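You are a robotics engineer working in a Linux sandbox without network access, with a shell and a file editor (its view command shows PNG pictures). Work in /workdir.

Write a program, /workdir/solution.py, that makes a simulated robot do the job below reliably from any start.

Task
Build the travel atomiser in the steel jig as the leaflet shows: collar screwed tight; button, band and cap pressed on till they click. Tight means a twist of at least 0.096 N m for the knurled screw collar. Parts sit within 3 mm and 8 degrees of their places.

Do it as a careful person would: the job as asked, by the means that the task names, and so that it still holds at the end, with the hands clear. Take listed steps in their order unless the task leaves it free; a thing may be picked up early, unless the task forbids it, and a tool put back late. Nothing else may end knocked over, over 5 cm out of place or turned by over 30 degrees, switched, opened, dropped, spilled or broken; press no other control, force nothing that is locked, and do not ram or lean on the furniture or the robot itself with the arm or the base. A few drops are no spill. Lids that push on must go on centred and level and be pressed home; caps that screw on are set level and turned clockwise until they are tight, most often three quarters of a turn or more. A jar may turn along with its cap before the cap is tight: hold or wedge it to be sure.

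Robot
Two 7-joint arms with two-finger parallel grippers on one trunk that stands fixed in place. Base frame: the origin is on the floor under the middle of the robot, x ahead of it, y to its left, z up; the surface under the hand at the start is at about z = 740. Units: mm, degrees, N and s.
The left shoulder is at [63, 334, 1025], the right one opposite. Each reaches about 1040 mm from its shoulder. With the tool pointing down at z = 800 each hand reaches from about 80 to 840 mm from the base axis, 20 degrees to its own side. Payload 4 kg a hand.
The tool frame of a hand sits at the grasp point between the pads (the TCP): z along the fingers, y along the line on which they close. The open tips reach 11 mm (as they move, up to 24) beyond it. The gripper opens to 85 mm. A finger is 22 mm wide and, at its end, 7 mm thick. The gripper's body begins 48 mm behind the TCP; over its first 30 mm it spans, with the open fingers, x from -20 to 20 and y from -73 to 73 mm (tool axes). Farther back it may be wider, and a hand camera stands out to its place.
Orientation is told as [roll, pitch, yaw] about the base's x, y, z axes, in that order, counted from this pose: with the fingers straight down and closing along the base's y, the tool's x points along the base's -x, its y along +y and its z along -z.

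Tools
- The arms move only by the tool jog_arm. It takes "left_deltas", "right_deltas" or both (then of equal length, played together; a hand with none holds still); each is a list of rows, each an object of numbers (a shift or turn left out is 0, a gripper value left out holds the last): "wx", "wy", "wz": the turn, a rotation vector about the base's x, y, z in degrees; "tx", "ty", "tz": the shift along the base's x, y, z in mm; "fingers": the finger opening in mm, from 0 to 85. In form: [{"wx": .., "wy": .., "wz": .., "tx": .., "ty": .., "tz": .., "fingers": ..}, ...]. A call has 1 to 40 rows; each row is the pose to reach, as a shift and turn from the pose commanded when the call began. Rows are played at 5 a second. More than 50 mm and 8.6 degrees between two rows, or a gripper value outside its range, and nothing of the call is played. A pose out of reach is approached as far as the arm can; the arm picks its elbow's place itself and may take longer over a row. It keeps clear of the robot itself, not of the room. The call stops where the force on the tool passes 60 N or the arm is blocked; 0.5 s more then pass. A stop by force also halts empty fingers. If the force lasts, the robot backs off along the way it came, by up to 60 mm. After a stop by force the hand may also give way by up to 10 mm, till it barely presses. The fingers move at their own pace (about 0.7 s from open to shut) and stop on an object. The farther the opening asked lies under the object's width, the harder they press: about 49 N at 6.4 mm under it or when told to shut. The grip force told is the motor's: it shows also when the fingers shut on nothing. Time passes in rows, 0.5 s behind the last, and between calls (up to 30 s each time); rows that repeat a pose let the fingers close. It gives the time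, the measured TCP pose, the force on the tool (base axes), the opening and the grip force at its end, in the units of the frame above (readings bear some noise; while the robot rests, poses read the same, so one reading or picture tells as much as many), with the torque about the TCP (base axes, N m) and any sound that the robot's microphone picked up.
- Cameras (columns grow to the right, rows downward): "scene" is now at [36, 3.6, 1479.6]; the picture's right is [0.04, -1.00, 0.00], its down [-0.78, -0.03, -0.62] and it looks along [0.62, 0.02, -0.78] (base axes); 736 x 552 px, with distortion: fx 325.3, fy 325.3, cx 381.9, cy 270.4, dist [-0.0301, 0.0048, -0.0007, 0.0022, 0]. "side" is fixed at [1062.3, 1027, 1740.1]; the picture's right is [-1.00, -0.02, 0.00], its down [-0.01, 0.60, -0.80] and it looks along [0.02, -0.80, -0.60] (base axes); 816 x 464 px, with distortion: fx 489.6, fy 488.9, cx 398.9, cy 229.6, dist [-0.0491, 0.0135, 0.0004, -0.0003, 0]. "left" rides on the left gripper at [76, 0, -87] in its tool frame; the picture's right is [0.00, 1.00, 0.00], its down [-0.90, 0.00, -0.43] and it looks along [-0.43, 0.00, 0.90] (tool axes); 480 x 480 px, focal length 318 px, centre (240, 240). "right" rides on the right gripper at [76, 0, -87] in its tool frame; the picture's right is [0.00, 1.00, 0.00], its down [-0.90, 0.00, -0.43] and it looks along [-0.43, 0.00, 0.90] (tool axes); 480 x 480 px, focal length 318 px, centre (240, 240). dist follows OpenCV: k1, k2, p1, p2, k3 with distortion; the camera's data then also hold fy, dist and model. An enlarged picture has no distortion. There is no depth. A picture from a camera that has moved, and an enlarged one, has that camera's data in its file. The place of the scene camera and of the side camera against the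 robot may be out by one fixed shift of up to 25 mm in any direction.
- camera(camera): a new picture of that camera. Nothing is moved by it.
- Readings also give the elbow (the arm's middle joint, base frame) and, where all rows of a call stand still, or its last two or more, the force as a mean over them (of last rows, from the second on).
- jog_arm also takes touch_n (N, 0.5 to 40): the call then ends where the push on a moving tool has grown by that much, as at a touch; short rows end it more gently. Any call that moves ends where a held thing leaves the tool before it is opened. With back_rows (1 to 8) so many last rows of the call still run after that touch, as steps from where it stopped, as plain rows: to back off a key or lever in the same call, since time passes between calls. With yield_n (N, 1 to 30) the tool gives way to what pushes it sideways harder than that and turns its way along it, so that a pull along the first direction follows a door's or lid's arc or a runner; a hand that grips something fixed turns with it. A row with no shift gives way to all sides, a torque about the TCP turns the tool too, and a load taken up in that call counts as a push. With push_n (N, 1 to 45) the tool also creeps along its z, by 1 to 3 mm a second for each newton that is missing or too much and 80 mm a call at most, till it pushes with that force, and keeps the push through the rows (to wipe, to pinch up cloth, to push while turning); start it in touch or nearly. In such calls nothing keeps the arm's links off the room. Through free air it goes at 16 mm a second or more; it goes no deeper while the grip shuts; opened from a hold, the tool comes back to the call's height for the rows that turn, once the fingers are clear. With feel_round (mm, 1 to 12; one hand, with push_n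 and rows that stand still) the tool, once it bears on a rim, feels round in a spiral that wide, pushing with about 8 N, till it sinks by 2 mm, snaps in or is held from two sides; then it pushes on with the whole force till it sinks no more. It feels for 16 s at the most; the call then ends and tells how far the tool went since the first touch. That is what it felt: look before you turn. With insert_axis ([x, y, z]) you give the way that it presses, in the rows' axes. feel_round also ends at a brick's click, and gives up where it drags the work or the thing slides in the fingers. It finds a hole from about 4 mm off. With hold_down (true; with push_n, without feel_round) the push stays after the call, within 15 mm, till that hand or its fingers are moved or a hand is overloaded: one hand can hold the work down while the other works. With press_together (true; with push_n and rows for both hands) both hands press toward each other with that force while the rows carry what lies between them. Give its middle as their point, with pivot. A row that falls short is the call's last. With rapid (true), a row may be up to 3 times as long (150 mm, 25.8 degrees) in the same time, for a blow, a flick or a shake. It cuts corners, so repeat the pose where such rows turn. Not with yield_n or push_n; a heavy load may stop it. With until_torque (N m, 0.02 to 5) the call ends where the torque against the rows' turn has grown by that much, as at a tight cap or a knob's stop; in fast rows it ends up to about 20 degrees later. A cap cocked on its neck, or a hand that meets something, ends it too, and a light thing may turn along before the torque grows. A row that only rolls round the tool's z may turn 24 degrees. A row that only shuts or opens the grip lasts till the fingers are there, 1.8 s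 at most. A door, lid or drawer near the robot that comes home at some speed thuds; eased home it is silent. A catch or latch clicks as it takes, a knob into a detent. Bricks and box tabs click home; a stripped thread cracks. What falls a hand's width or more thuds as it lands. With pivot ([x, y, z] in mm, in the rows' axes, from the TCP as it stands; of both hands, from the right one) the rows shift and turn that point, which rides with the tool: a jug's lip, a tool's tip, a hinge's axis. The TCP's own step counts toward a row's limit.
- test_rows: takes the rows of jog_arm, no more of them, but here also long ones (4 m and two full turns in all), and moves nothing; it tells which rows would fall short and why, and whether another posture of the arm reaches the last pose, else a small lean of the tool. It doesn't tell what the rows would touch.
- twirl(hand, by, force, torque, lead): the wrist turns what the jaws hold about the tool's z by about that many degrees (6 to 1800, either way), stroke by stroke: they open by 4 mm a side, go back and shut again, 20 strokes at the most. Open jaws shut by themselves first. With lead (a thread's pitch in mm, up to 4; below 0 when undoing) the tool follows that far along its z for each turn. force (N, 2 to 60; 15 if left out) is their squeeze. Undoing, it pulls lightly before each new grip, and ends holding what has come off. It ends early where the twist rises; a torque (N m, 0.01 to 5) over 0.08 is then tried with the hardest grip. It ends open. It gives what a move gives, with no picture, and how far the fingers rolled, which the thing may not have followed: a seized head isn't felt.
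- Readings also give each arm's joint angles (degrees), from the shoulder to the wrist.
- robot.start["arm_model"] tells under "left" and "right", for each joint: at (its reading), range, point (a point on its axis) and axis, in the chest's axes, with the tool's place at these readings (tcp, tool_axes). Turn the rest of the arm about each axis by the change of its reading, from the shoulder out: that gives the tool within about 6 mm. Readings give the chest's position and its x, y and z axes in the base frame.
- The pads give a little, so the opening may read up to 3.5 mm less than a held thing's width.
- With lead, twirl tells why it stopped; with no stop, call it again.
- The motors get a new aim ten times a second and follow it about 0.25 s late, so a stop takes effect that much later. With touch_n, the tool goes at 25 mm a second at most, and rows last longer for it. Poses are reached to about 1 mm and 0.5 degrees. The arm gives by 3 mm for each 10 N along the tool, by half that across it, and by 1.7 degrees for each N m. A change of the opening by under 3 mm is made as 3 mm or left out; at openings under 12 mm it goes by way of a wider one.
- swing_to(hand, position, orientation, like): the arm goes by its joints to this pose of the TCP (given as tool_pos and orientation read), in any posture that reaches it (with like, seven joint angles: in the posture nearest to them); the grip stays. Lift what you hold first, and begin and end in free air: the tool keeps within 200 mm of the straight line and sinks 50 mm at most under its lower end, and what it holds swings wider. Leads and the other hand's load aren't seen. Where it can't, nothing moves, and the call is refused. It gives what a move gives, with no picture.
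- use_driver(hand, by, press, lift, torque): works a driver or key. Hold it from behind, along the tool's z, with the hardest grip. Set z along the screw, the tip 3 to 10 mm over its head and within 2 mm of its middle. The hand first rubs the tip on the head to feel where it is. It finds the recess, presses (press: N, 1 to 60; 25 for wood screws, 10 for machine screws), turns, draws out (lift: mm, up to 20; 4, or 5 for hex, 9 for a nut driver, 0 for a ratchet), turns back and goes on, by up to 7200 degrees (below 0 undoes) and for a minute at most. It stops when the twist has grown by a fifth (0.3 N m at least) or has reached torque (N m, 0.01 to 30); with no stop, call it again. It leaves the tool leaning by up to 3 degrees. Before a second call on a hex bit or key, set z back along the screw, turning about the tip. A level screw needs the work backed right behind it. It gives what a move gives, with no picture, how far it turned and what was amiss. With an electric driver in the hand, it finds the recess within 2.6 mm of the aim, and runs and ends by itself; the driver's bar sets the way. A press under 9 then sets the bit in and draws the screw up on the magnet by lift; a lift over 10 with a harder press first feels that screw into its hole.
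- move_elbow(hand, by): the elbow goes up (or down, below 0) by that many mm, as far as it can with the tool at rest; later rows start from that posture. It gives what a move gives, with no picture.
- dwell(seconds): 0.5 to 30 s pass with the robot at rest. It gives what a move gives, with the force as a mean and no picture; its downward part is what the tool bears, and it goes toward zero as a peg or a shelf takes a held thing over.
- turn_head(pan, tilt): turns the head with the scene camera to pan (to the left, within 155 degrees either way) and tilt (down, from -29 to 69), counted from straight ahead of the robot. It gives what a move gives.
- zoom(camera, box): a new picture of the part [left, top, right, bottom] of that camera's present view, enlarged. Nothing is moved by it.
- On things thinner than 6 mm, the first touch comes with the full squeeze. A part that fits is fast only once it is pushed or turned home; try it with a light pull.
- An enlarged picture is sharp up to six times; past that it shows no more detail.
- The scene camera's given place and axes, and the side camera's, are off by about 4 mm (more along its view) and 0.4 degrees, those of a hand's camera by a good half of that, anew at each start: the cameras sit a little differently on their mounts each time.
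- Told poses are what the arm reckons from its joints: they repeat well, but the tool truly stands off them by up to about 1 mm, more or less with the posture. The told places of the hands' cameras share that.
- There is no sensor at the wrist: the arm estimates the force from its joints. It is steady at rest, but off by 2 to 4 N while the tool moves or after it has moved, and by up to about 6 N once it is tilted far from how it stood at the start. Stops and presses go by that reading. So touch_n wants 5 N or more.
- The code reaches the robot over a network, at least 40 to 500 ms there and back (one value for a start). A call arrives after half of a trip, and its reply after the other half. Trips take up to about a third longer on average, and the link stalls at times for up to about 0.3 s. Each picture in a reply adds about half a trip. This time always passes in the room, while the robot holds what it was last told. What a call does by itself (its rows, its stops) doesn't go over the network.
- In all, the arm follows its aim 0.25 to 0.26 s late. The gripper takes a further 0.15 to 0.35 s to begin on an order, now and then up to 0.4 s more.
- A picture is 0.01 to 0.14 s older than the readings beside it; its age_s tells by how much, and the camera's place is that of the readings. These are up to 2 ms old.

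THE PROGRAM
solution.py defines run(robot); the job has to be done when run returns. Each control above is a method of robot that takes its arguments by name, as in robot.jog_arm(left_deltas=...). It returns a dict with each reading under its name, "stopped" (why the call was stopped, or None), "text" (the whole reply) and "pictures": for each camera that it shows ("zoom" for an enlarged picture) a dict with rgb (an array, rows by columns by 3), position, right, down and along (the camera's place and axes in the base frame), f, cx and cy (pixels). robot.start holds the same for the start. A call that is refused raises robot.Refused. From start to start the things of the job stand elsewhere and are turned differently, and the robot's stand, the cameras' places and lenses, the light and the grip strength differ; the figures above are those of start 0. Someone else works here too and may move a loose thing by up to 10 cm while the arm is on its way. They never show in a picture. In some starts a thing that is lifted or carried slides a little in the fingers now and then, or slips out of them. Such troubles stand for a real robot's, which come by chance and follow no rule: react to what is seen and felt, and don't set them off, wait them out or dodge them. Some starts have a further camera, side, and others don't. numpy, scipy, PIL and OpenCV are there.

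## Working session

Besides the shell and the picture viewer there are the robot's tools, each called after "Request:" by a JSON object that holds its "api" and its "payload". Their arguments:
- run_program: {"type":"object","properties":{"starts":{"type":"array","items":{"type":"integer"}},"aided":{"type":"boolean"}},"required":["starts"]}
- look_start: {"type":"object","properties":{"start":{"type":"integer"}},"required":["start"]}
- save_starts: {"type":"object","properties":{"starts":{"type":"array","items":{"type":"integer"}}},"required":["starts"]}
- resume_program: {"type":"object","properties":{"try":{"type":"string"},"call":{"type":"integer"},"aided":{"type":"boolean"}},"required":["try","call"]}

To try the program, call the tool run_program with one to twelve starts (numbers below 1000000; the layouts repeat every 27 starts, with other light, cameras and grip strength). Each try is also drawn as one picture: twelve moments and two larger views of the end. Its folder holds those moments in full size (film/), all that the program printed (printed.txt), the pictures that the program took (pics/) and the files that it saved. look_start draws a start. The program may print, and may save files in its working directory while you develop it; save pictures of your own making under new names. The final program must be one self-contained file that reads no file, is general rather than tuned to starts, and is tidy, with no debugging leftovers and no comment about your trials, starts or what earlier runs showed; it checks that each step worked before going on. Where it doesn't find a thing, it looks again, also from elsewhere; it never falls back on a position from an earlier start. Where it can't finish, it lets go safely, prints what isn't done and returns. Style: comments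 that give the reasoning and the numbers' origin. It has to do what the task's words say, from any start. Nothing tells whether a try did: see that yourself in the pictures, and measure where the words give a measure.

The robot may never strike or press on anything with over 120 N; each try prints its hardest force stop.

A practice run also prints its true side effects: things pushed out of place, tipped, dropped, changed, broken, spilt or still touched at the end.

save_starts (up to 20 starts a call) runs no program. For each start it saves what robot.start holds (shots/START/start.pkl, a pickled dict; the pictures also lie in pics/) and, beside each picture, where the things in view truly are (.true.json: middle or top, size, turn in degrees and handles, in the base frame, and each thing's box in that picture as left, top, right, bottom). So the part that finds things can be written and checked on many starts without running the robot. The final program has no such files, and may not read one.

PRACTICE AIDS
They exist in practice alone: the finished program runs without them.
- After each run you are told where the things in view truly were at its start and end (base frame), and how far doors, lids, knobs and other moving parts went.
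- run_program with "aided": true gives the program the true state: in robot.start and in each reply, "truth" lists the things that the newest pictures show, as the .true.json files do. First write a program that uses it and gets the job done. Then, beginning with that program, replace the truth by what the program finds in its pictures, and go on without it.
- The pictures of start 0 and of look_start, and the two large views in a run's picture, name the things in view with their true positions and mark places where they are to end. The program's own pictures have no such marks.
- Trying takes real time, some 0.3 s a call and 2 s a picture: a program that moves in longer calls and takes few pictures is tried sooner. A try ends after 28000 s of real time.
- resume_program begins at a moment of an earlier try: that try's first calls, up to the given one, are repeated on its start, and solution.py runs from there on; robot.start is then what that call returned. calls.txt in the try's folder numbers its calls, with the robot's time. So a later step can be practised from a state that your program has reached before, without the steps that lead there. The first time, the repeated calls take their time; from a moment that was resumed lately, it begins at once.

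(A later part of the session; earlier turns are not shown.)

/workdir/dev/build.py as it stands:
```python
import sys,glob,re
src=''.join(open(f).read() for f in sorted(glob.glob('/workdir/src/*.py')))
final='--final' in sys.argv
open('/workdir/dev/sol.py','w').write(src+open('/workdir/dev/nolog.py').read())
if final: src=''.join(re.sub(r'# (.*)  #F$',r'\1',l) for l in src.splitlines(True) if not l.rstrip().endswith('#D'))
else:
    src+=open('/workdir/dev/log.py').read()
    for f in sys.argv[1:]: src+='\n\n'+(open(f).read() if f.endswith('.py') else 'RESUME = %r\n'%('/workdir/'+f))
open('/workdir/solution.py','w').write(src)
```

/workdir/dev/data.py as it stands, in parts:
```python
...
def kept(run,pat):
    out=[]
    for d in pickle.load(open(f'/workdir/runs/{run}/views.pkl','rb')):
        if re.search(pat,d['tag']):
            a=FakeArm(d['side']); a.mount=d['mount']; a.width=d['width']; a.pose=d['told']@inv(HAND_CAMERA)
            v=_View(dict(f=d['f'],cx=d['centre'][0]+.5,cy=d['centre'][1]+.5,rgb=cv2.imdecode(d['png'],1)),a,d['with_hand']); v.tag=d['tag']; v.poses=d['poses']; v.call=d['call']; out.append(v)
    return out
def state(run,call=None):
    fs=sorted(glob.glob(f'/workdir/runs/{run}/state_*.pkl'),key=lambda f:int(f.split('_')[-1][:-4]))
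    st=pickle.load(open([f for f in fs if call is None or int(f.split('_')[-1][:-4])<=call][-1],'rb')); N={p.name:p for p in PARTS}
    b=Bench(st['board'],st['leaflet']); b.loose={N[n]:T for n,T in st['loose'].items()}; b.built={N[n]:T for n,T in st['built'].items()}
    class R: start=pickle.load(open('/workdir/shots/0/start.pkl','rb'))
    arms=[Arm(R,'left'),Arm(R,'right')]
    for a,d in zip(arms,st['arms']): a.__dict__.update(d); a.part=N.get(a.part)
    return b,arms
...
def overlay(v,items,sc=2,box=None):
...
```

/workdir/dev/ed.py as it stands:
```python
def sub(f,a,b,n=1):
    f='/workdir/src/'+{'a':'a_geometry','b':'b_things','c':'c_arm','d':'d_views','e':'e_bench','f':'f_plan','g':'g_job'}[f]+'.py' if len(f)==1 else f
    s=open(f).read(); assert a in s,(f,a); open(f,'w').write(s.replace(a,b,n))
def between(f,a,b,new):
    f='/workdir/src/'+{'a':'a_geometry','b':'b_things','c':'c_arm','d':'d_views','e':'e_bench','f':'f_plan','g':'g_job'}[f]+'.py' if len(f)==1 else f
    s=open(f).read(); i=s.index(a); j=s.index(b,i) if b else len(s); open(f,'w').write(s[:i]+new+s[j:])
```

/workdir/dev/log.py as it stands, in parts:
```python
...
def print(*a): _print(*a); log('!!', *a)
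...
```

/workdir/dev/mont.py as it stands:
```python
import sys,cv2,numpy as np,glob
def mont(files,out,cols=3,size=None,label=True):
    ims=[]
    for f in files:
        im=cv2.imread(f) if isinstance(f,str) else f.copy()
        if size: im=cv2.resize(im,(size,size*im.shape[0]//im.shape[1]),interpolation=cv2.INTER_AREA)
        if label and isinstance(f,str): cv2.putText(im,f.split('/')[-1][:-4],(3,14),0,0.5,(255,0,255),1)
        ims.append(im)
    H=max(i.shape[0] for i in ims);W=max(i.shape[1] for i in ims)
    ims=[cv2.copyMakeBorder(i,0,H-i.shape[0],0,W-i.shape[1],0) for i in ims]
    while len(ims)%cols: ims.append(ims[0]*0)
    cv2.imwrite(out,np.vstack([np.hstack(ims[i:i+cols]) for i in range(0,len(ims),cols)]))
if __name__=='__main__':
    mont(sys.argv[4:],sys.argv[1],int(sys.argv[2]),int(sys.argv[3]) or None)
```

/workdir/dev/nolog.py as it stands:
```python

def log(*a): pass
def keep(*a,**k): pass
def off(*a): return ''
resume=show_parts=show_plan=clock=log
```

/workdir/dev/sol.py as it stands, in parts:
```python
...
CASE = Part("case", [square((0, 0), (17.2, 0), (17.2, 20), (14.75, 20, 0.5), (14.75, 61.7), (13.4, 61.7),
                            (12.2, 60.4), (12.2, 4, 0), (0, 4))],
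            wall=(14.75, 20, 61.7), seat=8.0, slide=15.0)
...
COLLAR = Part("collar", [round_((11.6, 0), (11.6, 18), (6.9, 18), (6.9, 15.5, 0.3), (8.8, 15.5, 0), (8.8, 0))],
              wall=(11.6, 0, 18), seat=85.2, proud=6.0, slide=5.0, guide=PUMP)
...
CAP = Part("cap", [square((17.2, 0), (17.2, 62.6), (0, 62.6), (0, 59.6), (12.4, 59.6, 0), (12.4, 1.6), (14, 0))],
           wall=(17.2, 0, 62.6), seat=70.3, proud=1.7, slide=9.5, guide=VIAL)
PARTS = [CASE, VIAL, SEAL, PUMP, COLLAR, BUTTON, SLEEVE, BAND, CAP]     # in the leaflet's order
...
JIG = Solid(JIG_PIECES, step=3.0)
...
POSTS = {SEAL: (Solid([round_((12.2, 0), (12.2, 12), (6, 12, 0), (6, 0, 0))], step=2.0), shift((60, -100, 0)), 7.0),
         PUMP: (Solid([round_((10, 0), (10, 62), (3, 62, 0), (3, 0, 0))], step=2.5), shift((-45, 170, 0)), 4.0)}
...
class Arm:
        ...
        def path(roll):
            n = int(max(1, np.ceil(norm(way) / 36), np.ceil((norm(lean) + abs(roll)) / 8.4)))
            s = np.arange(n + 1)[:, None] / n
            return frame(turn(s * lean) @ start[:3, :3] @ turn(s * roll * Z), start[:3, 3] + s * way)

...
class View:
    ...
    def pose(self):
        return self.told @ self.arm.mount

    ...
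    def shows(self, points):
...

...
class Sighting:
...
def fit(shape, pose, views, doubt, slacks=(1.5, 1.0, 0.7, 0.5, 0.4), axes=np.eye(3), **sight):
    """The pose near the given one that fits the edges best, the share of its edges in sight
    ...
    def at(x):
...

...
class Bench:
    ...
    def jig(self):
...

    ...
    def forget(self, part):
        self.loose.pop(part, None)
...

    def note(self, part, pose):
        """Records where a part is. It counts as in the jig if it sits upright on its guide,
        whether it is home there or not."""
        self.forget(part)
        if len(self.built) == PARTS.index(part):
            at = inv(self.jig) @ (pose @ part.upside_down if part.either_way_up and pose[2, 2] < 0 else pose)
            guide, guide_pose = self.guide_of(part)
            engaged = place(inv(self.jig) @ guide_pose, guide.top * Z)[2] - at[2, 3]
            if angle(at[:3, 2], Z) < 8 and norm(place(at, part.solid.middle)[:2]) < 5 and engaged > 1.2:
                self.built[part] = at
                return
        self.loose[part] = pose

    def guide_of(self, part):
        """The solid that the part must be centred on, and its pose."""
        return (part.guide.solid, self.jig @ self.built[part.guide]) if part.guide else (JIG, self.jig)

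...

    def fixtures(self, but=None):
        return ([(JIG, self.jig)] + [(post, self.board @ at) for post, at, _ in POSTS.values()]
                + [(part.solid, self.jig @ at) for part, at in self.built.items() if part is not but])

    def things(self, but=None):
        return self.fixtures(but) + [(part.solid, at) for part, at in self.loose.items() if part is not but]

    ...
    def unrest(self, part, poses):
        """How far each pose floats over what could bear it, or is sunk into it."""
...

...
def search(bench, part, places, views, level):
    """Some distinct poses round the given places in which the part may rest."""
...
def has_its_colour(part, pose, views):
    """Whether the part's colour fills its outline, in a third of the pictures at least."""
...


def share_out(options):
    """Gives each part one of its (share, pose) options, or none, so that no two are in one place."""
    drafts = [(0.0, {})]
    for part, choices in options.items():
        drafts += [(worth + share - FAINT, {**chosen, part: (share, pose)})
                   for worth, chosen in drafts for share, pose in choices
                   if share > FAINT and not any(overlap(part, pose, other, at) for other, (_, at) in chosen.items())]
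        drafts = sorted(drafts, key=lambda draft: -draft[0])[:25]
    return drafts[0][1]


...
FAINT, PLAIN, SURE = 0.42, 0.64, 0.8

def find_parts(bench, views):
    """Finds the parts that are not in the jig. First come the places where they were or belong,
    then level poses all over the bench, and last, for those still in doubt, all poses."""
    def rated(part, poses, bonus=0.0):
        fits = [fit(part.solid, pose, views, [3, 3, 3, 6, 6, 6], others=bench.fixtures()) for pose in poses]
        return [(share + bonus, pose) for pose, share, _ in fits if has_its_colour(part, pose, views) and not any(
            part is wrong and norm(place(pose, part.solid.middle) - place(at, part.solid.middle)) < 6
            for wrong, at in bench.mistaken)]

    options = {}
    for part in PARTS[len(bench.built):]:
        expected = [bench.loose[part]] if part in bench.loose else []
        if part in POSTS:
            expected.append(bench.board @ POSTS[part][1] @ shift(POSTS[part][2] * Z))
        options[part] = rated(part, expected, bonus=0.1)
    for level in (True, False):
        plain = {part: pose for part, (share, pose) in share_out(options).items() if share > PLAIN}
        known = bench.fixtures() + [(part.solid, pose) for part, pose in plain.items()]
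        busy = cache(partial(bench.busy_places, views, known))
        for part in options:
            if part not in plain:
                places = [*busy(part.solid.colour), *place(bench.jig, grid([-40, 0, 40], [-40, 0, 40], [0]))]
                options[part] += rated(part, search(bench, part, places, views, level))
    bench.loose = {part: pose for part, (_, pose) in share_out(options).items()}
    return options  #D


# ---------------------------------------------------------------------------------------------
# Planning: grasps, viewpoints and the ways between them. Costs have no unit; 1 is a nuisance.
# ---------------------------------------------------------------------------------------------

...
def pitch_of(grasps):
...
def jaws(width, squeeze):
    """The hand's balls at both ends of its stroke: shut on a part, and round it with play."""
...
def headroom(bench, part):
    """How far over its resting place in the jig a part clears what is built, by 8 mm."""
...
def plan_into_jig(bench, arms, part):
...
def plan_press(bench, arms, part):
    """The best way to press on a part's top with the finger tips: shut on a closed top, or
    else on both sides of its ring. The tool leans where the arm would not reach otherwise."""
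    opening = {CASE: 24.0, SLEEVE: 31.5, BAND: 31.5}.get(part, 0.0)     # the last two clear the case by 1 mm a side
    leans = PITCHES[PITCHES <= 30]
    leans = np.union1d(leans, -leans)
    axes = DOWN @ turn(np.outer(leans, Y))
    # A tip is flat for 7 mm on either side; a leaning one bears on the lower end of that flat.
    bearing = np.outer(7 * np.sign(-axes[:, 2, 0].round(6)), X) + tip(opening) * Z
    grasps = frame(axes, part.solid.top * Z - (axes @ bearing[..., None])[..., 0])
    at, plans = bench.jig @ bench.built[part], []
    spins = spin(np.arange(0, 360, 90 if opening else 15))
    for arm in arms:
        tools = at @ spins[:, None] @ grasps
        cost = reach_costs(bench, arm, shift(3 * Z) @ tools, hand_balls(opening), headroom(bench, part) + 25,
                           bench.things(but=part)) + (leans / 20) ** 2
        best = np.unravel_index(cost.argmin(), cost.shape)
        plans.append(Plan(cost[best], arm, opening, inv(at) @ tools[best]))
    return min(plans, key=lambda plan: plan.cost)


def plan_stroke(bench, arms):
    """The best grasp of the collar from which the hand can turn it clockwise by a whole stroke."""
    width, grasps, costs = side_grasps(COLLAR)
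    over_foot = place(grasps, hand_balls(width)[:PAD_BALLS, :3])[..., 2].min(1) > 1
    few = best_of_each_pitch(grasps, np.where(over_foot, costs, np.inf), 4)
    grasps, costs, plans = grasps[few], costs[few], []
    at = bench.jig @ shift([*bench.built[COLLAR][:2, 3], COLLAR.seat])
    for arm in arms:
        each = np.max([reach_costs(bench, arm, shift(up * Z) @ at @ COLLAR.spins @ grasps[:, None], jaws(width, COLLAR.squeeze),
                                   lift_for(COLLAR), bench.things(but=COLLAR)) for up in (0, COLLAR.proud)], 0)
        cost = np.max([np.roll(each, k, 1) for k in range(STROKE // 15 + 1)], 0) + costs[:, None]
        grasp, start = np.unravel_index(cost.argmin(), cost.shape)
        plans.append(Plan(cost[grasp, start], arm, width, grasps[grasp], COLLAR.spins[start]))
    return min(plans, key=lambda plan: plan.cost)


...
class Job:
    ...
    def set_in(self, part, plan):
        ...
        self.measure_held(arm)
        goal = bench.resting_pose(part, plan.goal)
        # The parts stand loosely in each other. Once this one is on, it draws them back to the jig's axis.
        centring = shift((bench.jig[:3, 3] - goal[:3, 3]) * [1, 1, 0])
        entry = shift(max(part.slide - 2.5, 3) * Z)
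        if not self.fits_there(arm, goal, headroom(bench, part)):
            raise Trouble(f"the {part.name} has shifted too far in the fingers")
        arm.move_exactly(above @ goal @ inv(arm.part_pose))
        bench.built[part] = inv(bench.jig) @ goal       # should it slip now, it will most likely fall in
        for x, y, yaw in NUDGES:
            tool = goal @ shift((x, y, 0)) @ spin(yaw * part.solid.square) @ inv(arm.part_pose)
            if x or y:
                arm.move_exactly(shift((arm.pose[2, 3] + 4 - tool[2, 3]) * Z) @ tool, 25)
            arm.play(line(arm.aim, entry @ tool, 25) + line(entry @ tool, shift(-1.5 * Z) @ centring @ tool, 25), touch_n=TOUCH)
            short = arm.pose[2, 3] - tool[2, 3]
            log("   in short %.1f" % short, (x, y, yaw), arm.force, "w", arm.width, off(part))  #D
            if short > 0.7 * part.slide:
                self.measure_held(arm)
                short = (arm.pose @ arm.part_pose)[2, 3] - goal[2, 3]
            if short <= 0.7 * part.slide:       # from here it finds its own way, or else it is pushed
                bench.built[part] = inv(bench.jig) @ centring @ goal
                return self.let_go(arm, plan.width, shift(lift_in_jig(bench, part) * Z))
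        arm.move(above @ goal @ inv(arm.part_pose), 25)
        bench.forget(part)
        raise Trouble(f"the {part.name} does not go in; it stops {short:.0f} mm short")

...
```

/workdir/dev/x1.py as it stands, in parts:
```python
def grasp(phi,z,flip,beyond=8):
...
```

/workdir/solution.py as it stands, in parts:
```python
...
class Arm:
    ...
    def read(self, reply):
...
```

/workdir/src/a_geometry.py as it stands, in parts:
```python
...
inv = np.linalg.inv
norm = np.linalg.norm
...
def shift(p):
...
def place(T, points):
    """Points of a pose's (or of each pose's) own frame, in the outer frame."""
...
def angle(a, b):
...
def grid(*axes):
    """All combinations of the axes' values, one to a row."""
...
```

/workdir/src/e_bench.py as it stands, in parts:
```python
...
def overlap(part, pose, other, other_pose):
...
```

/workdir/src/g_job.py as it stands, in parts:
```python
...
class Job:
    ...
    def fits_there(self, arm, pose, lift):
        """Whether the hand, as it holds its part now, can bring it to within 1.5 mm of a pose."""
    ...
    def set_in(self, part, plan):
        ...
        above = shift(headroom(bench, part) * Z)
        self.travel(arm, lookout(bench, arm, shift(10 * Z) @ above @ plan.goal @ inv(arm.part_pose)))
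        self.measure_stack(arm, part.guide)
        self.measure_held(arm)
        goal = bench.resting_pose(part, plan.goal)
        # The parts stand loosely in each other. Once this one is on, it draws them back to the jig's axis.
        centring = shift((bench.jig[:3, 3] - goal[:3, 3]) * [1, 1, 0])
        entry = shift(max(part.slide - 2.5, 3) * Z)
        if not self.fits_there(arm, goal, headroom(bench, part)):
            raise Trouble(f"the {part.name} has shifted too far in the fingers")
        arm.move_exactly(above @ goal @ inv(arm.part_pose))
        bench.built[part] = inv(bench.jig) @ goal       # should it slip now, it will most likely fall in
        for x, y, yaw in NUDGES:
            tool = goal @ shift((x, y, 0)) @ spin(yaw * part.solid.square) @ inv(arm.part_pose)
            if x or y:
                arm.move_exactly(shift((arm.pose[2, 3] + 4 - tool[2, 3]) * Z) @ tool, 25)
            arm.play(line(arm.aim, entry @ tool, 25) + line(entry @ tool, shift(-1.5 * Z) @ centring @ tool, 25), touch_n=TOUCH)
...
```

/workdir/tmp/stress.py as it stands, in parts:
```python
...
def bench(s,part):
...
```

```bash
cd /workdir; export OMP_NUM_THREADS=1 OPENBLAS_NUM_THREADS=1; cat > tmp/e1.py <<'EOF'
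import sys; sys.path.insert(0,'/workdir/dev')
from ed import *
sub('e','''    def fixtures(self, but=None):
        return ([(JIG, self.jig)] + [(post, self.board @ at) for post, at, _ in POSTS.values()]
                + [(part.solid, self.jig @ at) for part, at in self.built.items() if part is not but])
''','''    def fixtures(self, but=None):
        """The jig, the posts and what is built. That is taken to stand on the jig's axis, since
        it has play, and yields to the hand within it."""
        return ([(JIG, self.jig)] + [(post, self.board @ at) for post, at, _ in POSTS.values()]
                + [(part.solid, self.jig @ shift(at[2, 3] * Z)) for part, at in self.built.items() if part is not but])
''')
sub('f','''    at = bench.jig @ shift([*bench.built[COLLAR][:2, 3], COLLAR.seat])
''','''    at = bench.jig @ shift(COLLAR.seat * Z)
''')
sub('f',"jaws(width, COLLAR.squeeze),","jaws(width, 0),")
sub('f','''    at, plans = bench.jig @ bench.built[part], []
''','''    at, plans = bench.jig @ shift(bench.built[part][2, 3] * Z), []
''')
sub('g',"if not self.fits_there(arm, goal, headroom(bench, part)):","if not self.fits_there(arm, centring @ goal, headroom(bench, part)):")
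EOF
python tmp/e1.py; python dev/build.py; grep -n "plan.grasp" src/g_job.py
```

```text
210:        tool = plan.start @ plan.grasp
220:            tool = seen.pose @ plan.grasp
234:        arm.part, arm.part_pose, arm.origin = part, inv(plan.grasp), plan.start
336:        self.travel(arm, lift @ bench.jig @ bench.built[part] @ plan.grasp, plan.width)
338:        tool = bench.jig @ bench.built[part] @ plan.grasp
367:            return bench.jig @ shift([*bench.built[COLLAR][:2, 3], height]) @ plan.start @ spin(-degrees) @ plan.grasp
```

```bash
cd /workdir; export OMP_NUM_THREADS=1 OPENBLAS_NUM_THREADS=1; cat > tmp/e1.py <<'EOF'
import sys; sys.path.insert(0,'/workdir/dev')
from ed import *
between('e','    def note(self, part, pose):','    def guide_of','''    def put_in(self, part, pose):
        """Records a part as in the jig, by that one of its like poses which is turned least there."""
        alike = inv(self.jig) @ pose @ part.twins
        self.built[part] = alike[np.trace(alike, axis1=1, axis2=2).argmax()]

    def note(self, part, pose):
        """Records where a part is. It counts as in the jig if it sits upright on its guide,
        whether it is home there or not."""
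        self.forget(part)
        if len(self.built) == PARTS.index(part):
            self.put_in(part, pose)
            at, (guide, guide_pose) = self.built[part], self.guide_of(part)
            engaged = place(inv(self.jig) @ guide_pose, guide.top * Z)[2] - at[2, 3]
            if angle(at[:3, 2], Z) < 8 and norm(place(at, part.solid.middle)[:2]) < 5 and engaged > 1.2:
                return
            self.forget(part)
        self.loose[part] = pose

''')
sub('g',"bench.built[part] = inv(bench.jig) @ goal       # should","bench.put_in(part, goal)    # should")
sub('g',"bench.built[part] = inv(bench.jig) @ centring @ goal","bench.put_in(part, centring @ goal)")
EOF
python tmp/e1.py; python dev/build.py; cat > tmp/t2.py <<'EOF'
import sys; sys.path.insert(0,"/workdir/dev")
from data import *
def up(b): b.board[2,3]+=0.8; return b
for run in ('025_start2','025_start11','025_start12','025_start18'):
    b,arms=state(run,60); up(b)
    for p in PARTS[:5]: b.forget(p); b.built[p]=shift(p.seat*Z)
    b.built[COLLAR]=shift((1,-2,91)); pl=plan_stroke(b,arms); print(run,'stroke',pl.cost,pitch_of(pl.grasp),pl.grasp[:3,3])
    b.built[COLLAR]=shift((1,-2,COLLAR.seat))
    for p in PARTS[5:]:
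        if p in b.loose: pj=plan_into_jig(b,arms,p).cost
        b.forget(p); b.built[p]=shift((1,1,p.seat+p.proud)); pl=plan_press(b,arms,p); print('    in',round(pj,1),'press',p.name,round(pl.cost,1),pitch_of(pl.grasp)); b.built[p]=shift((1,1,p.seat))
run='025_start18'
vs=kept(run,'survey')[:8]; b,arms=state(run,0+int(sorted(int(f.split('_')[-1][:-4]) for f in glob.glob(f'/workdir/runs/{run}/state_*'))[0])); up(b); old=dict(b.loose); b.loose={}; b.built={}; t=time.time(); o=find_parts(b,vs)
for p,T in b.loose.items(): print(p.name,place(T,p.solid.middle).round(),round(angle(T[:3,2],Z)),place(old[p],p.solid.middle).round(),[(round(s,2),place(q,p.solid.middle).round()) for s,q in sorted(o[p],key=lambda x:-x[0])[:3]])
print(time.time()-t)
EOF
python tmp/t2.py; grep -A12 -- "--- 18" truth.txt
```

```text
025_start2 stroke 0.35229772046667523 -12.0 [ 2.95  0.   27.37]
    in 1.3 press button 0.4 10.0
    in 0.9 press sleeve 0.8 12.0
    in 1.9 press band 0.5 12.0
    in 2.8 press cap 0.5 10.0
025_start11 stroke 0.42922412362331797 -16.0 [ 5.84  0.   27.36]
    in 1.9 press button 0.4 12.0
    in 0.9 press sleeve 1.1 12.0
    in 3.7 press band 0.6 12.0
    in 1.5 press cap 0.6 15.0
025_start12 stroke 0.5093070546805127 -16.0 [ 5.84  0.   27.36]
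    in 1.9 press button 0.6 12.0
    in 0.9 press sleeve 1.1 16.0
    in 1.2 press band 0.8 16.0
    in 1.0 press cap 0.8 15.0
025_start18 stroke 0.29694503443002573 0.0 [ 0.    0.   26.38]
    in 1.5 press button 0.0 -0.0
    in 0.9 press sleeve 0.5 -0.0
    in 1.2 press band 0.2 -0.0
    in inf press cap 0.0 -3.0
case [ 769. -179.  766.] 97 [787. 209. 774.] [(np.float64(0.65), array([ 769., -179.,  766.])), (np.float64(0.63), array([ 769., -177.,  764.])), (np.float64(0.44), array([723., 107., 768.]))]
vial [ 661. -119.  791.] 0 [ 661. -119.  791.] [(np.float64(0.69), array([ 661., -119.,  791.])), (np.float64(0.69), array([ 661., -119.,  791.])), (np.float64(0.39), array([ 690., -160.,  788.]))]
neck seal [585. 110. 763.] 5 [585. 110. 763.] [(np.float64(0.92), array([585., 110., 763.]))]
pump [ 691. -161.  795.] 1 [ 691. -161.  795.] [(np.float64(0.85), array([ 691., -161.,  795.]))]
collar [ 627. -178.  760.] 1 [ 627. -178.  760.] [(np.float64(0.81), array([ 627., -178.,  760.])), (np.float64(0.66), array([585., 111., 757.])), (np.float64(0.58), array([ 691., -164.,  764.]))]
button [ 653. -221.  746.] 1 [ 653. -221.  746.] [(np.float64(0.77), array([ 653., -221.,  746.])), (np.float64(0.75), array([ 653., -221.,  746.])), (np.float64(0.47), array([704.,  87., 757.]))]
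sleeve [718.  95. 768.] 1 [718.  95. 768.] [(np.float64(0.74), array([718.,  95., 768.])), (np.float64(0.74), array([718.,  95., 768.])), (np.float64(0.57), array([ 764., -165.,  768.]))]
band [628. 106. 756.] 1 [628. 106. 756.] [(np.float64(0.77), array([628., 106., 756.])), (np.float64(0.77), array([628., 106., 756.])), (np.float64(0.51), array([616.,   9., 768.]))]
cap [628. -15. 761.] 88 [ 769. -177.  764.] [(np.float64(0.85), array([ 769., -177.,  764.])), (np.float64(0.85), array([ 769., -177.,  764.])), (np.float64(0.84), array([ 769., -177.,  764.]))]
52.697930574417114
--- 18 [495.8, 222.5, 1061.7] [415.9, -197.3, 1077.9] [0.0, 0.0, 0.0] [0.1, -0.1, -0.1] ['scene', 'right', 'left', 'side']
   atomiser parts board         [645.0, 10.0, 777.0] [440.0, 220.0, 74.0] -90.0 0 [740.0, 814.0] 
   atomiser pump                [690.0, -160.0, 795.0] [16.0, 16.0, 79.0] -90.0 0 [756.0, 835.0] 
   copper trim band             [628.0, 106.0, 756.0] [37.0, 37.0, 9.0] -103.0 0 [752.0, 761.0] 
   knurled screw collar         [627.0, -177.0, 761.0] [22.0, 23.0, 18.0] -35.0 0 [752.0, 770.0] 
   leather case sleeve          [718.0, 95.0, 768.0] [36.0, 36.0, 33.0] -19.0 0 [752.0, 785.0] 
   neck seal                    [585.0, 110.0, 764.0] [15.0, 15.0, 10.0] -90.0 0 [759.0, 769.0] 
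   spray button                 [653.0, -220.0, 747.0] [14.0, 14.0, 14.0] 161.0 0 [740.0, 754.0] 
   square atomiser case         [785.0, 208.0, 775.0] [34.0, 34.0, 62.0] -149.0 23 [740.0, 810.0] 
   square refill vial           [661.0, -118.0, 792.0] [23.0, 23.0, 80.0] 73.0 0 [752.0, 832.0] 
   steel atomiser jig           [615.0, 10.0, 764.0] [90.0, 90.0, 24.0] -90.0 0 [752.0, 776.0] 
   tall atomiser cap            [768.0, -177.0, 765.0] [34.0, 34.0, 63.0] 0.0 98 [740.0, 791.0] 
--- 19 [434.9, 148.9, 1089.0] [465.1, -282.8, 1073.2] [0.0, 0.0, 0.0] [0.0, -0.1, -0.1] ['scene', 'right', 'left', 'side']
```

```bash
cd /workdir; export OMP_NUM_THREADS=1 OPENBLAS_NUM_THREADS=1; cat > tmp/e1.py <<'EOF'
import sys; sys.path.insert(0,'/workdir/dev')
from ed import *
sub('e','''    """Gives each part one of its (share, pose) options, or none, so that no two are in one place."""''',
'''    """Gives each part one of its (share, pose) options, or none, so that no two are in one place.
    One good match counts for more than two poor ones."""''')
sub('e',"(worth + share - FAINT, {","(worth + (share - FAINT) ** 2, {")
between('e','def find_parts(bench, views):',None,'''def find_parts(bench, views):
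    """Finds the parts that are not in the jig. First come the places where they were or belong,
    then level poses all over the bench, and last, for those that are or come into doubt, all poses."""
    def likely(part, pose):
        middle = place(pose, part.solid.middle)
        return (has_its_colour(part, pose, views) and bench.unrest(part, pose[None])[0] < 5 and not any(
            part is wrong and norm(middle - place(at, part.solid.middle)) < 6 for wrong, at in bench.mistaken))

    def rated(part, poses, bonus=0.0):
        fits = [fit(part.solid, pose, views, [3, 3, 3, 6, 6, 6], others=bench.fixtures()) for pose in poses]
        return [(share + bonus, pose) for pose, share, _ in fits if likely(part, pose)]

    options, searched = {}, set()
    for part in PARTS[len(bench.built):]:
        expected = [bench.loose[part]] if part in bench.loose else []
        if part in POSTS:
            expected.append(bench.board @ POSTS[part][1] @ shift(POSTS[part][2] * Z))
        options[part] = rated(part, expected, bonus=0.1)
    for level in (True, False, False):
        plain = {part: pose for part, (share, pose) in share_out(options).items() if share > PLAIN}
        known = bench.fixtures() + [(part.solid, pose) for part, pose in plain.items()]
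        busy = cache(partial(bench.busy_places, views, known))
        for part in options:
            if part not in plain and (part, level) not in searched:
                searched.add((part, level))
                places = [*busy(part.solid.colour), *place(bench.jig, grid([-40, 0, 40], [-40, 0, 40], [0]))]
                options[part] += rated(part, search(bench, part, places, views, level))
    bench.loose = {part: pose for part, (_, pose) in share_out(options).items()}
    return options  #D
''')
EOF
python tmp/e1.py; python dev/build.py; cat > tmp/t3.py <<'EOF'
import sys; sys.path.insert(0,"/workdir/dev")
from data import *
def up(b): b.board[2,3]+=0.8; return b
for run in sys.argv[1:]:
    vs=kept(run,'survey')[:8]; b,arms=state(run,0+int(sorted(int(f.split('_')[-1][:-4]) for f in glob.glob(f'/workdir/runs/{run}/state_*'))[0])); up(b); old=dict(b.loose); b.loose={}; b.built={}; t=time.time(); o=find_parts(b,vs)
    print(run,{p.name:round(float(norm(place(T,p.solid.middle)-place(old[p],p.solid.middle))),1) for p,T in b.loose.items() if p in old},len(b.loose),'%.0fs'%(time.time()-t),flush=True)
EOF
python tmp/t3.py 025_start18 025_start1 025_start2 > tmp/o1 & python tmp/t3.py 025_start7 025_start11 025_start12 > tmp/o2; wait; cat tmp/o1 tmp/o2
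```

```text
025_start18 {'case': 387.9, 'vial': 0.0, 'neck seal': 0.1, 'pump': 0.2, 'collar': 0.0, 'button': 0.1, 'sleeve': 0.1, 'band': 0.0, 'cap': 386.6} 9 65s
025_start1 {'case': 0.4, 'vial': 0.0, 'neck seal': 0.3, 'pump': 0.1, 'collar': 0.1, 'button': 0.1, 'sleeve': 0.0, 'band': 0.0, 'cap': 0.0} 9 77s
025_start2 {'case': 0.2, 'vial': 0.0, 'neck seal': 0.1, 'pump': 0.1, 'collar': 0.3, 'button': 0.1, 'sleeve': 0.0, 'band': 0.0, 'cap': 0.2} 9 33s
025_start7 {'case': 0.2, 'vial': 0.0, 'neck seal': 0.1, 'pump': 0.1, 'collar': 0.0, 'button': 0.0, 'sleeve': 0.0, 'band': 0.0, 'cap': 0.0} 9 73s
025_start11 {'case': 0.0, 'vial': 0.0, 'neck seal': 0.0, 'pump': 0.2, 'collar': 0.1, 'button': 0.4, 'sleeve': 0.0, 'band': 0.3, 'cap': 0.0} 9 34s
025_start12 {'case': 0.3, 'vial': 0.1, 'neck seal': 0.1, 'pump': 0.0, 'collar': 0.1, 'button': 0.1, 'sleeve': 0.1, 'band': 1.2, 'cap': 0.0} 9 32s
```

```bash
cd /workdir; export OMP_NUM_THREADS=1 OPENBLAS_NUM_THREADS=1; cat > tmp/t4.py <<'EOF'
import sys; sys.path.insert(0,"/workdir/dev")
from data import *
def up(b): b.board[2,3]+=0.8; return b
run='025_start18'
vs=kept(run,'survey')[:8]; b,arms=state(run,0+int(sorted(int(f.split('_')[-1][:-4]) for f in glob.glob(f'/workdir/runs/{run}/state_*'))[0])); up(b); old=dict(b.loose); b.loose={}; b.built={}; t=time.time(); o=find_parts(b,vs)
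for p in (CASE,CAP):
    f=fit(p.solid,old[p],vs,[3,3,3,6,6,6],others=b.fixtures())
    print(p.name,'old',round(f.share,2),f.in_sight,place(f.pose,p.solid.middle).round(),angle(f.pose[:3,2],Z).round(),'unrest',b.unrest(p,f.pose[None]))
    for s,q in sorted(o[p],key=lambda x:-x[0])[:6]: print('   ',round(s,2),place(q,p.solid.middle).round(),angle(q[:3,2],Z).round(),b.unrest(p,q[None]))
print([bool(v.shows(place(old[CASE],CASE.solid.middle))) for v in vs])
ims=[overlay(v,[(CASE.solid,old[CASE])],box=(place(old[CASE],CASE.solid.middle),60)) for v in vs if v.shows(place(old[CASE],CASE.solid.middle))]
cv2.imwrite('tmp/a.png',np.hstack(ims))
EOF
python tmp/t4.py
```

```text
case old 0.77 2081.342459052526 [787. 209. 774.] 22.0 unrest [0.68]
    0.65 [ 769. -179.  766.] 97.0 [0.52]
    0.63 [ 769. -177.  764.] 82.0 [0.44]
    0.44 [723. 107. 768.] 90.0 [2.07]
    0.43 [777. 203. 770.] 0.0 [1.85]
    0.43 [783. 207. 779.] 4.0 [1.92]
    0.42 [722. 108. 768.] 91.0 [1.64]
cap old 0.85 2434.070491873588 [ 769. -177.  764.] 99.0 unrest [1.31]
    0.85 [ 769. -177.  764.] 99.0 [1.27]
    0.85 [ 769. -177.  764.] 99.0 [1.24]
    0.84 [ 769. -177.  764.] 99.0 [1.29]
    0.84 [ 769. -177.  765.] 98.0 [0.31]
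    0.57 [731.  91. 767.] 90.0 [2.02]
    0.57 [731.  91. 768.] 90.0 [1.99]
[True, False, True, True, True, False, False, False]
```

```bash
cd /workdir; export OMP_NUM_THREADS=1 OPENBLAS_NUM_THREADS=1; cat > tmp/e1.py <<'EOF'
import sys; sys.path.insert(0,'/workdir/dev')
from ed import *
between('e','def share_out(options):',"# A part's true pose",'''def share_out(options):
    """Gives each part one of its (share, pose) options, or none, so that no two are in one place.
    One good match counts for more than two poor ones."""
    drafts = [(0.0, {})]
    for part in sorted(options, key=lambda part: -max([share for share, _ in options[part]], default=0)):
        choices = []
        for share, pose in sorted(options[part], key=lambda option: -option[0]):
            if share > FAINT and not any(overlap(part, pose, part, better) for _, better in choices):
                choices.append((share, pose))
        drafts += [(worth + (share - FAINT) ** 2, {**chosen, part: (share, pose)})
                   for worth, chosen in drafts for share, pose in choices
                   if not any(overlap(part, pose, other, at) for other, (_, at) in chosen.items())]
        drafts = sorted(drafts, key=lambda draft: -draft[0])[:50]
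    return drafts[0][1]


''')
EOF
python tmp/e1.py; python dev/build.py; grep -n "def overlap" -A6 src/e_bench.py; python tmp/t3.py 025_start18 025_start2 > tmp/o1 & python tmp/t3.py 025_start7 025_start12 > tmp/o2; wait; cat tmp/o1 tmp/o2
```

```text
217:def overlap(part, pose, other, other_pose):
218-    def pokes(a, A, b, B):
219-        return b.solid.encloses(place(inv(B) @ A, np.vstack([a.sketch.hull, a.solid.middle]))).any()
220-
221-    return pokes(part, pose, other, other_pose) or pokes(other, other_pose, part, pose)
222-
223-
025_start18 {'neck seal': 0.1, 'cap': 0.0, 'pump': 0.2, 'collar': 0.0, 'case': 0.0, 'button': 0.1, 'band': 0.0, 'sleeve': 0.1, 'vial': 0.0} 9 62s
025_start2 {'cap': 0.2, 'neck seal': 0.1, 'button': 0.1, 'pump': 0.1, 'collar': 0.3, 'case': 0.2, 'sleeve': 0.0, 'band': 0.0, 'vial': 0.0} 9 37s
025_start7 {'neck seal': 0.1, 'cap': 0.0, 'case': 0.2, 'collar': 0.0, 'sleeve': 0.0, 'pump': 0.1, 'button': 0.0, 'band': 0.0, 'vial': 0.0} 9 70s
025_start12 {'cap': 0.0, 'neck seal': 0.1, 'button': 0.1, 'pump': 0.0, 'case': 0.3, 'band': 1.2, 'sleeve': 0.1, 'collar': 0.1, 'vial': 0.1} 9 34s
```

```bash
cd /workdir; python dev/build.py; python -c "import ast;ast.parse(open('solution.py').read())"; python -m pyflakes solution.py 2>/dev/null | head
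```

```text
(no output)
```

Request:
{"api": "run_program", "payload": {"starts": [1,2,3,7,12,18], "aided": true}}

```text
start 1: the program ran to its end; ended at 773 s after 465 calls; force stops 0; side effects: none; picture: runs/026_start1/film.png
truly, at the start (base frame, mm): square atomiser case middle [663.0, -111.0, 783.0], turned 1.0 degrees; square refill vial middle [564.0, -46.0, 792.0], turned -71.0 degrees; neck seal middle [715.0, -110.0, 764.0], turned 90.0 degrees; atomiser pump middle [610.0, 160.0, 795.0], turned 90.0 degrees; leather case sleeve middle [522.0, -146.0, 763.0], turned 141.0 degrees; knurled screw collar middle [677.0, 246.0, 749.0], turned 5.0 degrees; spray button middle [689.0, 197.0, 759.0], turned 108.0 degrees; copper trim band middle [715.0, -180.0, 756.0], turned 90.0 degrees; tall atomiser cap middle [663.0, 75.0, 769.0], turned -1.0 degrees; atomiser leaflet middle [382.0, 32.0, 873.0], turned 89.0 degrees; atomiser parts board middle [655.0, -10.0, 777.0], turned 90.0 degrees; steel atomiser jig middle [685.0, -10.0, 764.0], turned 90.0 degrees
truly, at the end (base frame, mm): square atomiser case middle [686.0, -11.0, 791.0], turned 0.0 degrees; square refill vial middle [686.0, -10.0, 804.0], turned -90.0 degrees; neck seal middle [582.0, -84.0, 760.0], turned 5.0 degrees; atomiser pump middle [578.0, -49.0, 760.0], turned 6.0 degrees; leather case sleeve middle [522.0, -146.0, 763.0], turned 141.0 degrees; knurled screw collar middle [677.0, 246.0, 749.0], turned 5.0 degrees; spray button middle [689.0, 197.0, 759.0], turned 108.0 degrees; copper trim band middle [715.0, -180.0, 756.0], turned 90.0 degrees; tall atomiser cap middle [627.0, -139.0, 769.0], turned -2.0 degrees
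At the pump: the pump does not go in; it stops 58 mm short.
At the pump: the pump is no longer between the fingers.
At the pump: there is no way to take hold of the pump.
At the pump: the pump does not go in; it stops 50 mm short.
Stopped: the pump could not be fitted.
Not done: pump, collar, button, sleeve, band, cap.

start 2: the program ran to its end; ended at 761 s after 489 calls; force stops 0; side effects: none; picture: runs/026_start2/film.png
truly, at the start (base frame, mm): square atomiser case middle [578.0, -170.0, 783.0], turned -3.0 degrees; square refill vial middle [552.0, 108.0, 792.0], turned -120.0 degrees; neck seal middle [715.0, -110.0, 764.0], turned 90.0 degrees; atomiser pump middle [610.0, 160.0, 795.0], turned 90.0 degrees; leather case sleeve middle [521.0, -99.0, 762.0], turned -115.0 degrees; knurled screw collar middle [650.0, 235.0, 751.0], turned -38.0 degrees; spray button middle [572.0, 223.0, 747.0], turned -172.0 degrees; copper trim band middle [635.0, -273.0, 744.0], turned -41.0 degrees; tall atomiser cap middle [628.0, 84.0, 769.0], turned 2.0 degrees; atomiser leaflet middle [390.0, -10.0, 873.0], turned 90.0 degrees; atomiser parts board middle [655.0, -10.0, 777.0], turned 90.0 degrees; steel atomiser jig middle [685.0, -10.0, 764.0], turned 90.0 degrees
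truly, at the end (base frame, mm): square atomiser case middle [686.0, -9.0, 791.0], turned 0.0 degrees; square refill vial middle [686.0, -9.0, 804.0], turned -90.0 degrees; atomiser pump middle [687.0, -9.0, 830.0], turned -144.0 degrees; leather case sleeve middle [521.0, -99.0, 762.0], turned -115.0 degrees; knurled screw collar middle [746.0, 249.0, 751.0], turned 116.0 degrees; spray button middle [572.0, 223.0, 747.0], turned -172.0 degrees; copper trim band middle [635.0, -273.0, 744.0], turned -41.0 degrees; tall atomiser cap middle [628.0, 84.0, 769.0], turned 1.0 degrees
At the pump: there is no way to take hold of the pump.
At the pump: the fingers closed to 6 mm, which is not the pump's width.
At the collar: the collar is no longer where it was.
At the collar: the right hand finds no place to look from.
At the collar: the right hand finds no place to look from.
At the collar: the right hand finds no place to look from.
Stopped: the collar could not be fitted.
Not done: collar, button, sleeve, band, cap.

start 3: the program ran to its end; ended at 2245 s after 1072 calls; force stops 0; side effects: none; picture: runs/026_start3/film.png
truly, at the start (base frame, mm): square atomiser case middle [520.0, -237.0, 771.0], turned -7.0 degrees; square refill vial middle [528.0, -306.0, 780.0], turned -96.0 degrees; neck seal middle [715.0, -210.0, 764.0], turned 90.0 degrees; atomiser pump middle [610.0, 60.0, 795.0], turned 90.0 degrees; leather case sleeve middle [562.0, 32.0, 768.0], turned 2.0 degrees; knurled screw collar middle [573.0, 130.0, 749.0], turned -12.0 degrees; spray button middle [676.0, -247.0, 759.0], turned 92.0 degrees; copper trim band middle [619.0, -394.0, 744.0], turned -152.0 degrees; tall atomiser cap middle [596.0, -215.0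, 769.0], turned 6.0 degrees; atomiser leaflet middle [386.0, -110.0, 873.0], turned 91.0 degrees; atomiser parts board middle [655.0, -110.0, 777.0], turned 90.0 degrees; steel atomiser jig middle [685.0, -110.0, 764.0], turned 90.0 degrees
truly, at the end (base frame, mm): square atomiser case middle [686.0, -111.0, 791.0], turned 176.0 degrees; square refill vial middle [685.0, -112.0, 804.0], turned -93.0 degrees; atomiser pump middle [686.0, -112.0, 830.0], turned 74.0 degrees; leather case sleeve middle [686.0, -112.0, 796.0], turned -4.0 degrees; knurled screw collar middle [685.0, -112.0, 846.0], turned 175.0 degrees; spray button middle [686.0, -112.0, 871.0], turned -61.0 degrees; copper trim band middle [686.0, -111.0, 818.0], turned -4.0 degrees; tall atomiser cap middle [582.0, -217.0, 769.0], turned -1.0 degrees
At the cap: the cap does not go in; it stops 15 mm short.
At the cap: the cap does not go in; it stops 16 mm short.
At the cap: the cap does not go in; it stops 15 mm short.
At the cap: the cap does not go in; it stops 10 mm short.
Stopped: the cap could not be fitted.
Not done: cap.

start 7: the program ran to its end; ended at 1326 s after 649 calls; force stops 0; side effects: none; picture: runs/026_start7/film.png
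truly, at the start (base frame, mm): square atomiser case middle [514.0, 57.0, 769.0], turned -91.0 degrees; square refill vial middle [501.0, 99.0, 775.0], turned -91.0 degrees; neck seal middle [715.0, -60.0, 764.0], turned 90.0 degrees; atomiser pump middle [610.0, 210.0, 795.0], turned 90.0 degrees; leather case sleeve middle [519.0, -28.0, 758.0], turned 102.0 degrees; knurled screw collar middle [603.0, 279.0, 749.0], turned 101.0 degrees; spray button middle [680.0, 110.0, 759.0], turned -28.0 degrees; copper trim band middle [571.0, -229.0, 744.0], turned -66.0 degrees; tall atomiser cap middle [657.0, -56.0, 769.0], turned -23.0 degrees; atomiser leaflet middle [398.0, 46.0, 873.0], turned 90.0 degrees; steel atomiser jig middle [685.0, 40.0, 764.0], turned 90.0 degrees; atomiser parts board middle [655.0, 40.0, 777.0], turned 90.0 degrees
truly, at the end (base frame, mm): square atomiser case middle [685.0, 40.0, 791.0], turned 180.0 degrees; square refill vial middle [686.0, 40.0, 804.0], turned 90.0 degrees; atomiser pump middle [686.0, 40.0, 830.0], turned -26.0 degrees; leather case sleeve middle [685.0, 39.0, 796.0], turned 0.0 degrees; knurled screw collar middle [686.0, 40.0, 846.0], turned 34.0 degrees; spray button middle [686.0, 40.0, 871.0], turned 67.0 degrees; copper trim band middle [685.0, 40.0, 818.0], turned -1.0 degrees; tall atomiser cap middle [685.0, 40.0, 854.0], turned -91.0 degrees
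At the neck seal: the neck seal slipped out of the fingers.
At the neck seal: the fingers closed to 5 mm, which is not the neck seal's width.
The atomiser is built.

start 12: the program ran to its end; ended at 1214 s after 715 calls; force stops 0; side effects: none; picture: runs/026_start12/film.png
truly, at the start (base frame, mm): square atomiser case middle [704.0, -180.0, 783.0], turned 11.0 degrees; square refill vial middle [556.0, 138.0, 763.0], turned -174.0 degrees; neck seal middle [765.0, -160.0, 764.0], turned 90.0 degrees; atomiser pump middle [660.0, 110.0, 795.0], turned 90.0 degrees; leather case sleeve middle [634.0, -31.0, 768.0], turned -139.0 degrees; knurled screw collar middle [716.0, -256.0, 761.0], turned 126.0 degrees; spray button middle [659.0, 176.0, 747.0], turned -49.0 degrees; copper trim band middle [625.0, -294.0, 752.0], turned 130.0 degrees; tall atomiser cap middle [610.0, -219.0, 769.0], turned -19.0 degrees; atomiser leaflet middle [437.0, -34.0, 873.0], turned 92.0 degrees; atomiser parts board middle [705.0, -60.0, 777.0], turned 90.0 degrees; steel atomiser jig middle [735.0, -60.0, 764.0], turned 90.0 degrees
truly, at the end (base frame, mm): square atomiser case middle [742.0, -57.0, 791.0], turned 0.0 degrees; square refill vial middle [743.0, -56.0, 804.0], turned 90.0 degrees; atomiser pump middle [743.0, -56.0, 830.0], turned 75.0 degrees; leather case sleeve middle [636.0, -30.0, 768.0], turned -139.0 degrees; knurled screw collar middle [743.0, -56.0, 846.0], turned 34.0 degrees; spray button middle [743.0, -56.0, 872.0], turned -158.0 degrees; copper trim band middle [627.0, -295.0, 752.0], turned 126.0 degrees; tall atomiser cap middle [613.0, -218.0, 769.0], turned -10.0 degrees
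At the case: the case slipped out of the fingers.
Stopped: the button could not be fitted.
Not done: button, sleeve, band, cap.

start 18: the program ran to its end; ended at 1180 s after 645 calls; force stops 0; side effects: none; picture: runs/026_start18/film.png
truly, at the start (base frame, mm): square atomiser case middle [785.0, 208.0, 775.0], turned -149.0 degrees; square refill vial middle [661.0, -118.0, 792.0], turned 73.0 degrees; neck seal middle [585.0, 110.0, 764.0], turned -90.0 degrees; atomiser pump middle [690.0, -160.0, 795.0], turned -90.0 degrees; leather case sleeve middle [718.0, 95.0, 768.0], turned -19.0 degrees; knurled screw collar middle [627.0, -177.0, 761.0], turned -35.0 degrees; spray button middle [653.0, -220.0, 747.0], turned 161.0 degrees; copper trim band middle [628.0, 106.0, 756.0], turned -103.0 degrees; tall atomiser cap middle [768.0, -177.0, 765.0], turned 0.0 degrees; steel atomiser jig middle [615.0, 10.0, 764.0], turned -90.0 degrees; atomiser parts board middle [645.0, 10.0, 777.0], turned -90.0 degrees
truly, at the end (base frame, mm): square atomiser case middle [616.0, 10.0, 791.0], turned 88.0 degrees; square refill vial middle [615.0, 9.0, 804.0], turned 88.0 degrees; atomiser pump middle [616.0, 10.0, 830.0], turned -58.0 degrees; leather case sleeve middle [616.0, 9.0, 796.0], turned -91.0 degrees; knurled screw collar middle [615.0, 9.0, 846.0], turned -41.0 degrees; spray button middle [616.0, 10.0, 871.0], turned -174.0 degrees; copper trim band middle [616.0, 10.0, 818.0], turned -91.0 degrees; tall atomiser cap middle [616.0, 10.0, 854.0], turned 179.0 degrees; purple t-shirt middle [495.0, 762.0, 766.0], its own corners (two of the hem, then the upper outer ends) [[440.0, 739.0, 746.0], [466.0, 786.0, 742.0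], [504.0, 728.0, 741.0], [494.0, 908.0, 747.0]], the middle of its top edge [535.0, 800.0, 742.0], 20% lying open
At the vial: the vial slipped out of the fingers.
At the band: the band slipped out of the fingers.
The atomiser is built.
```

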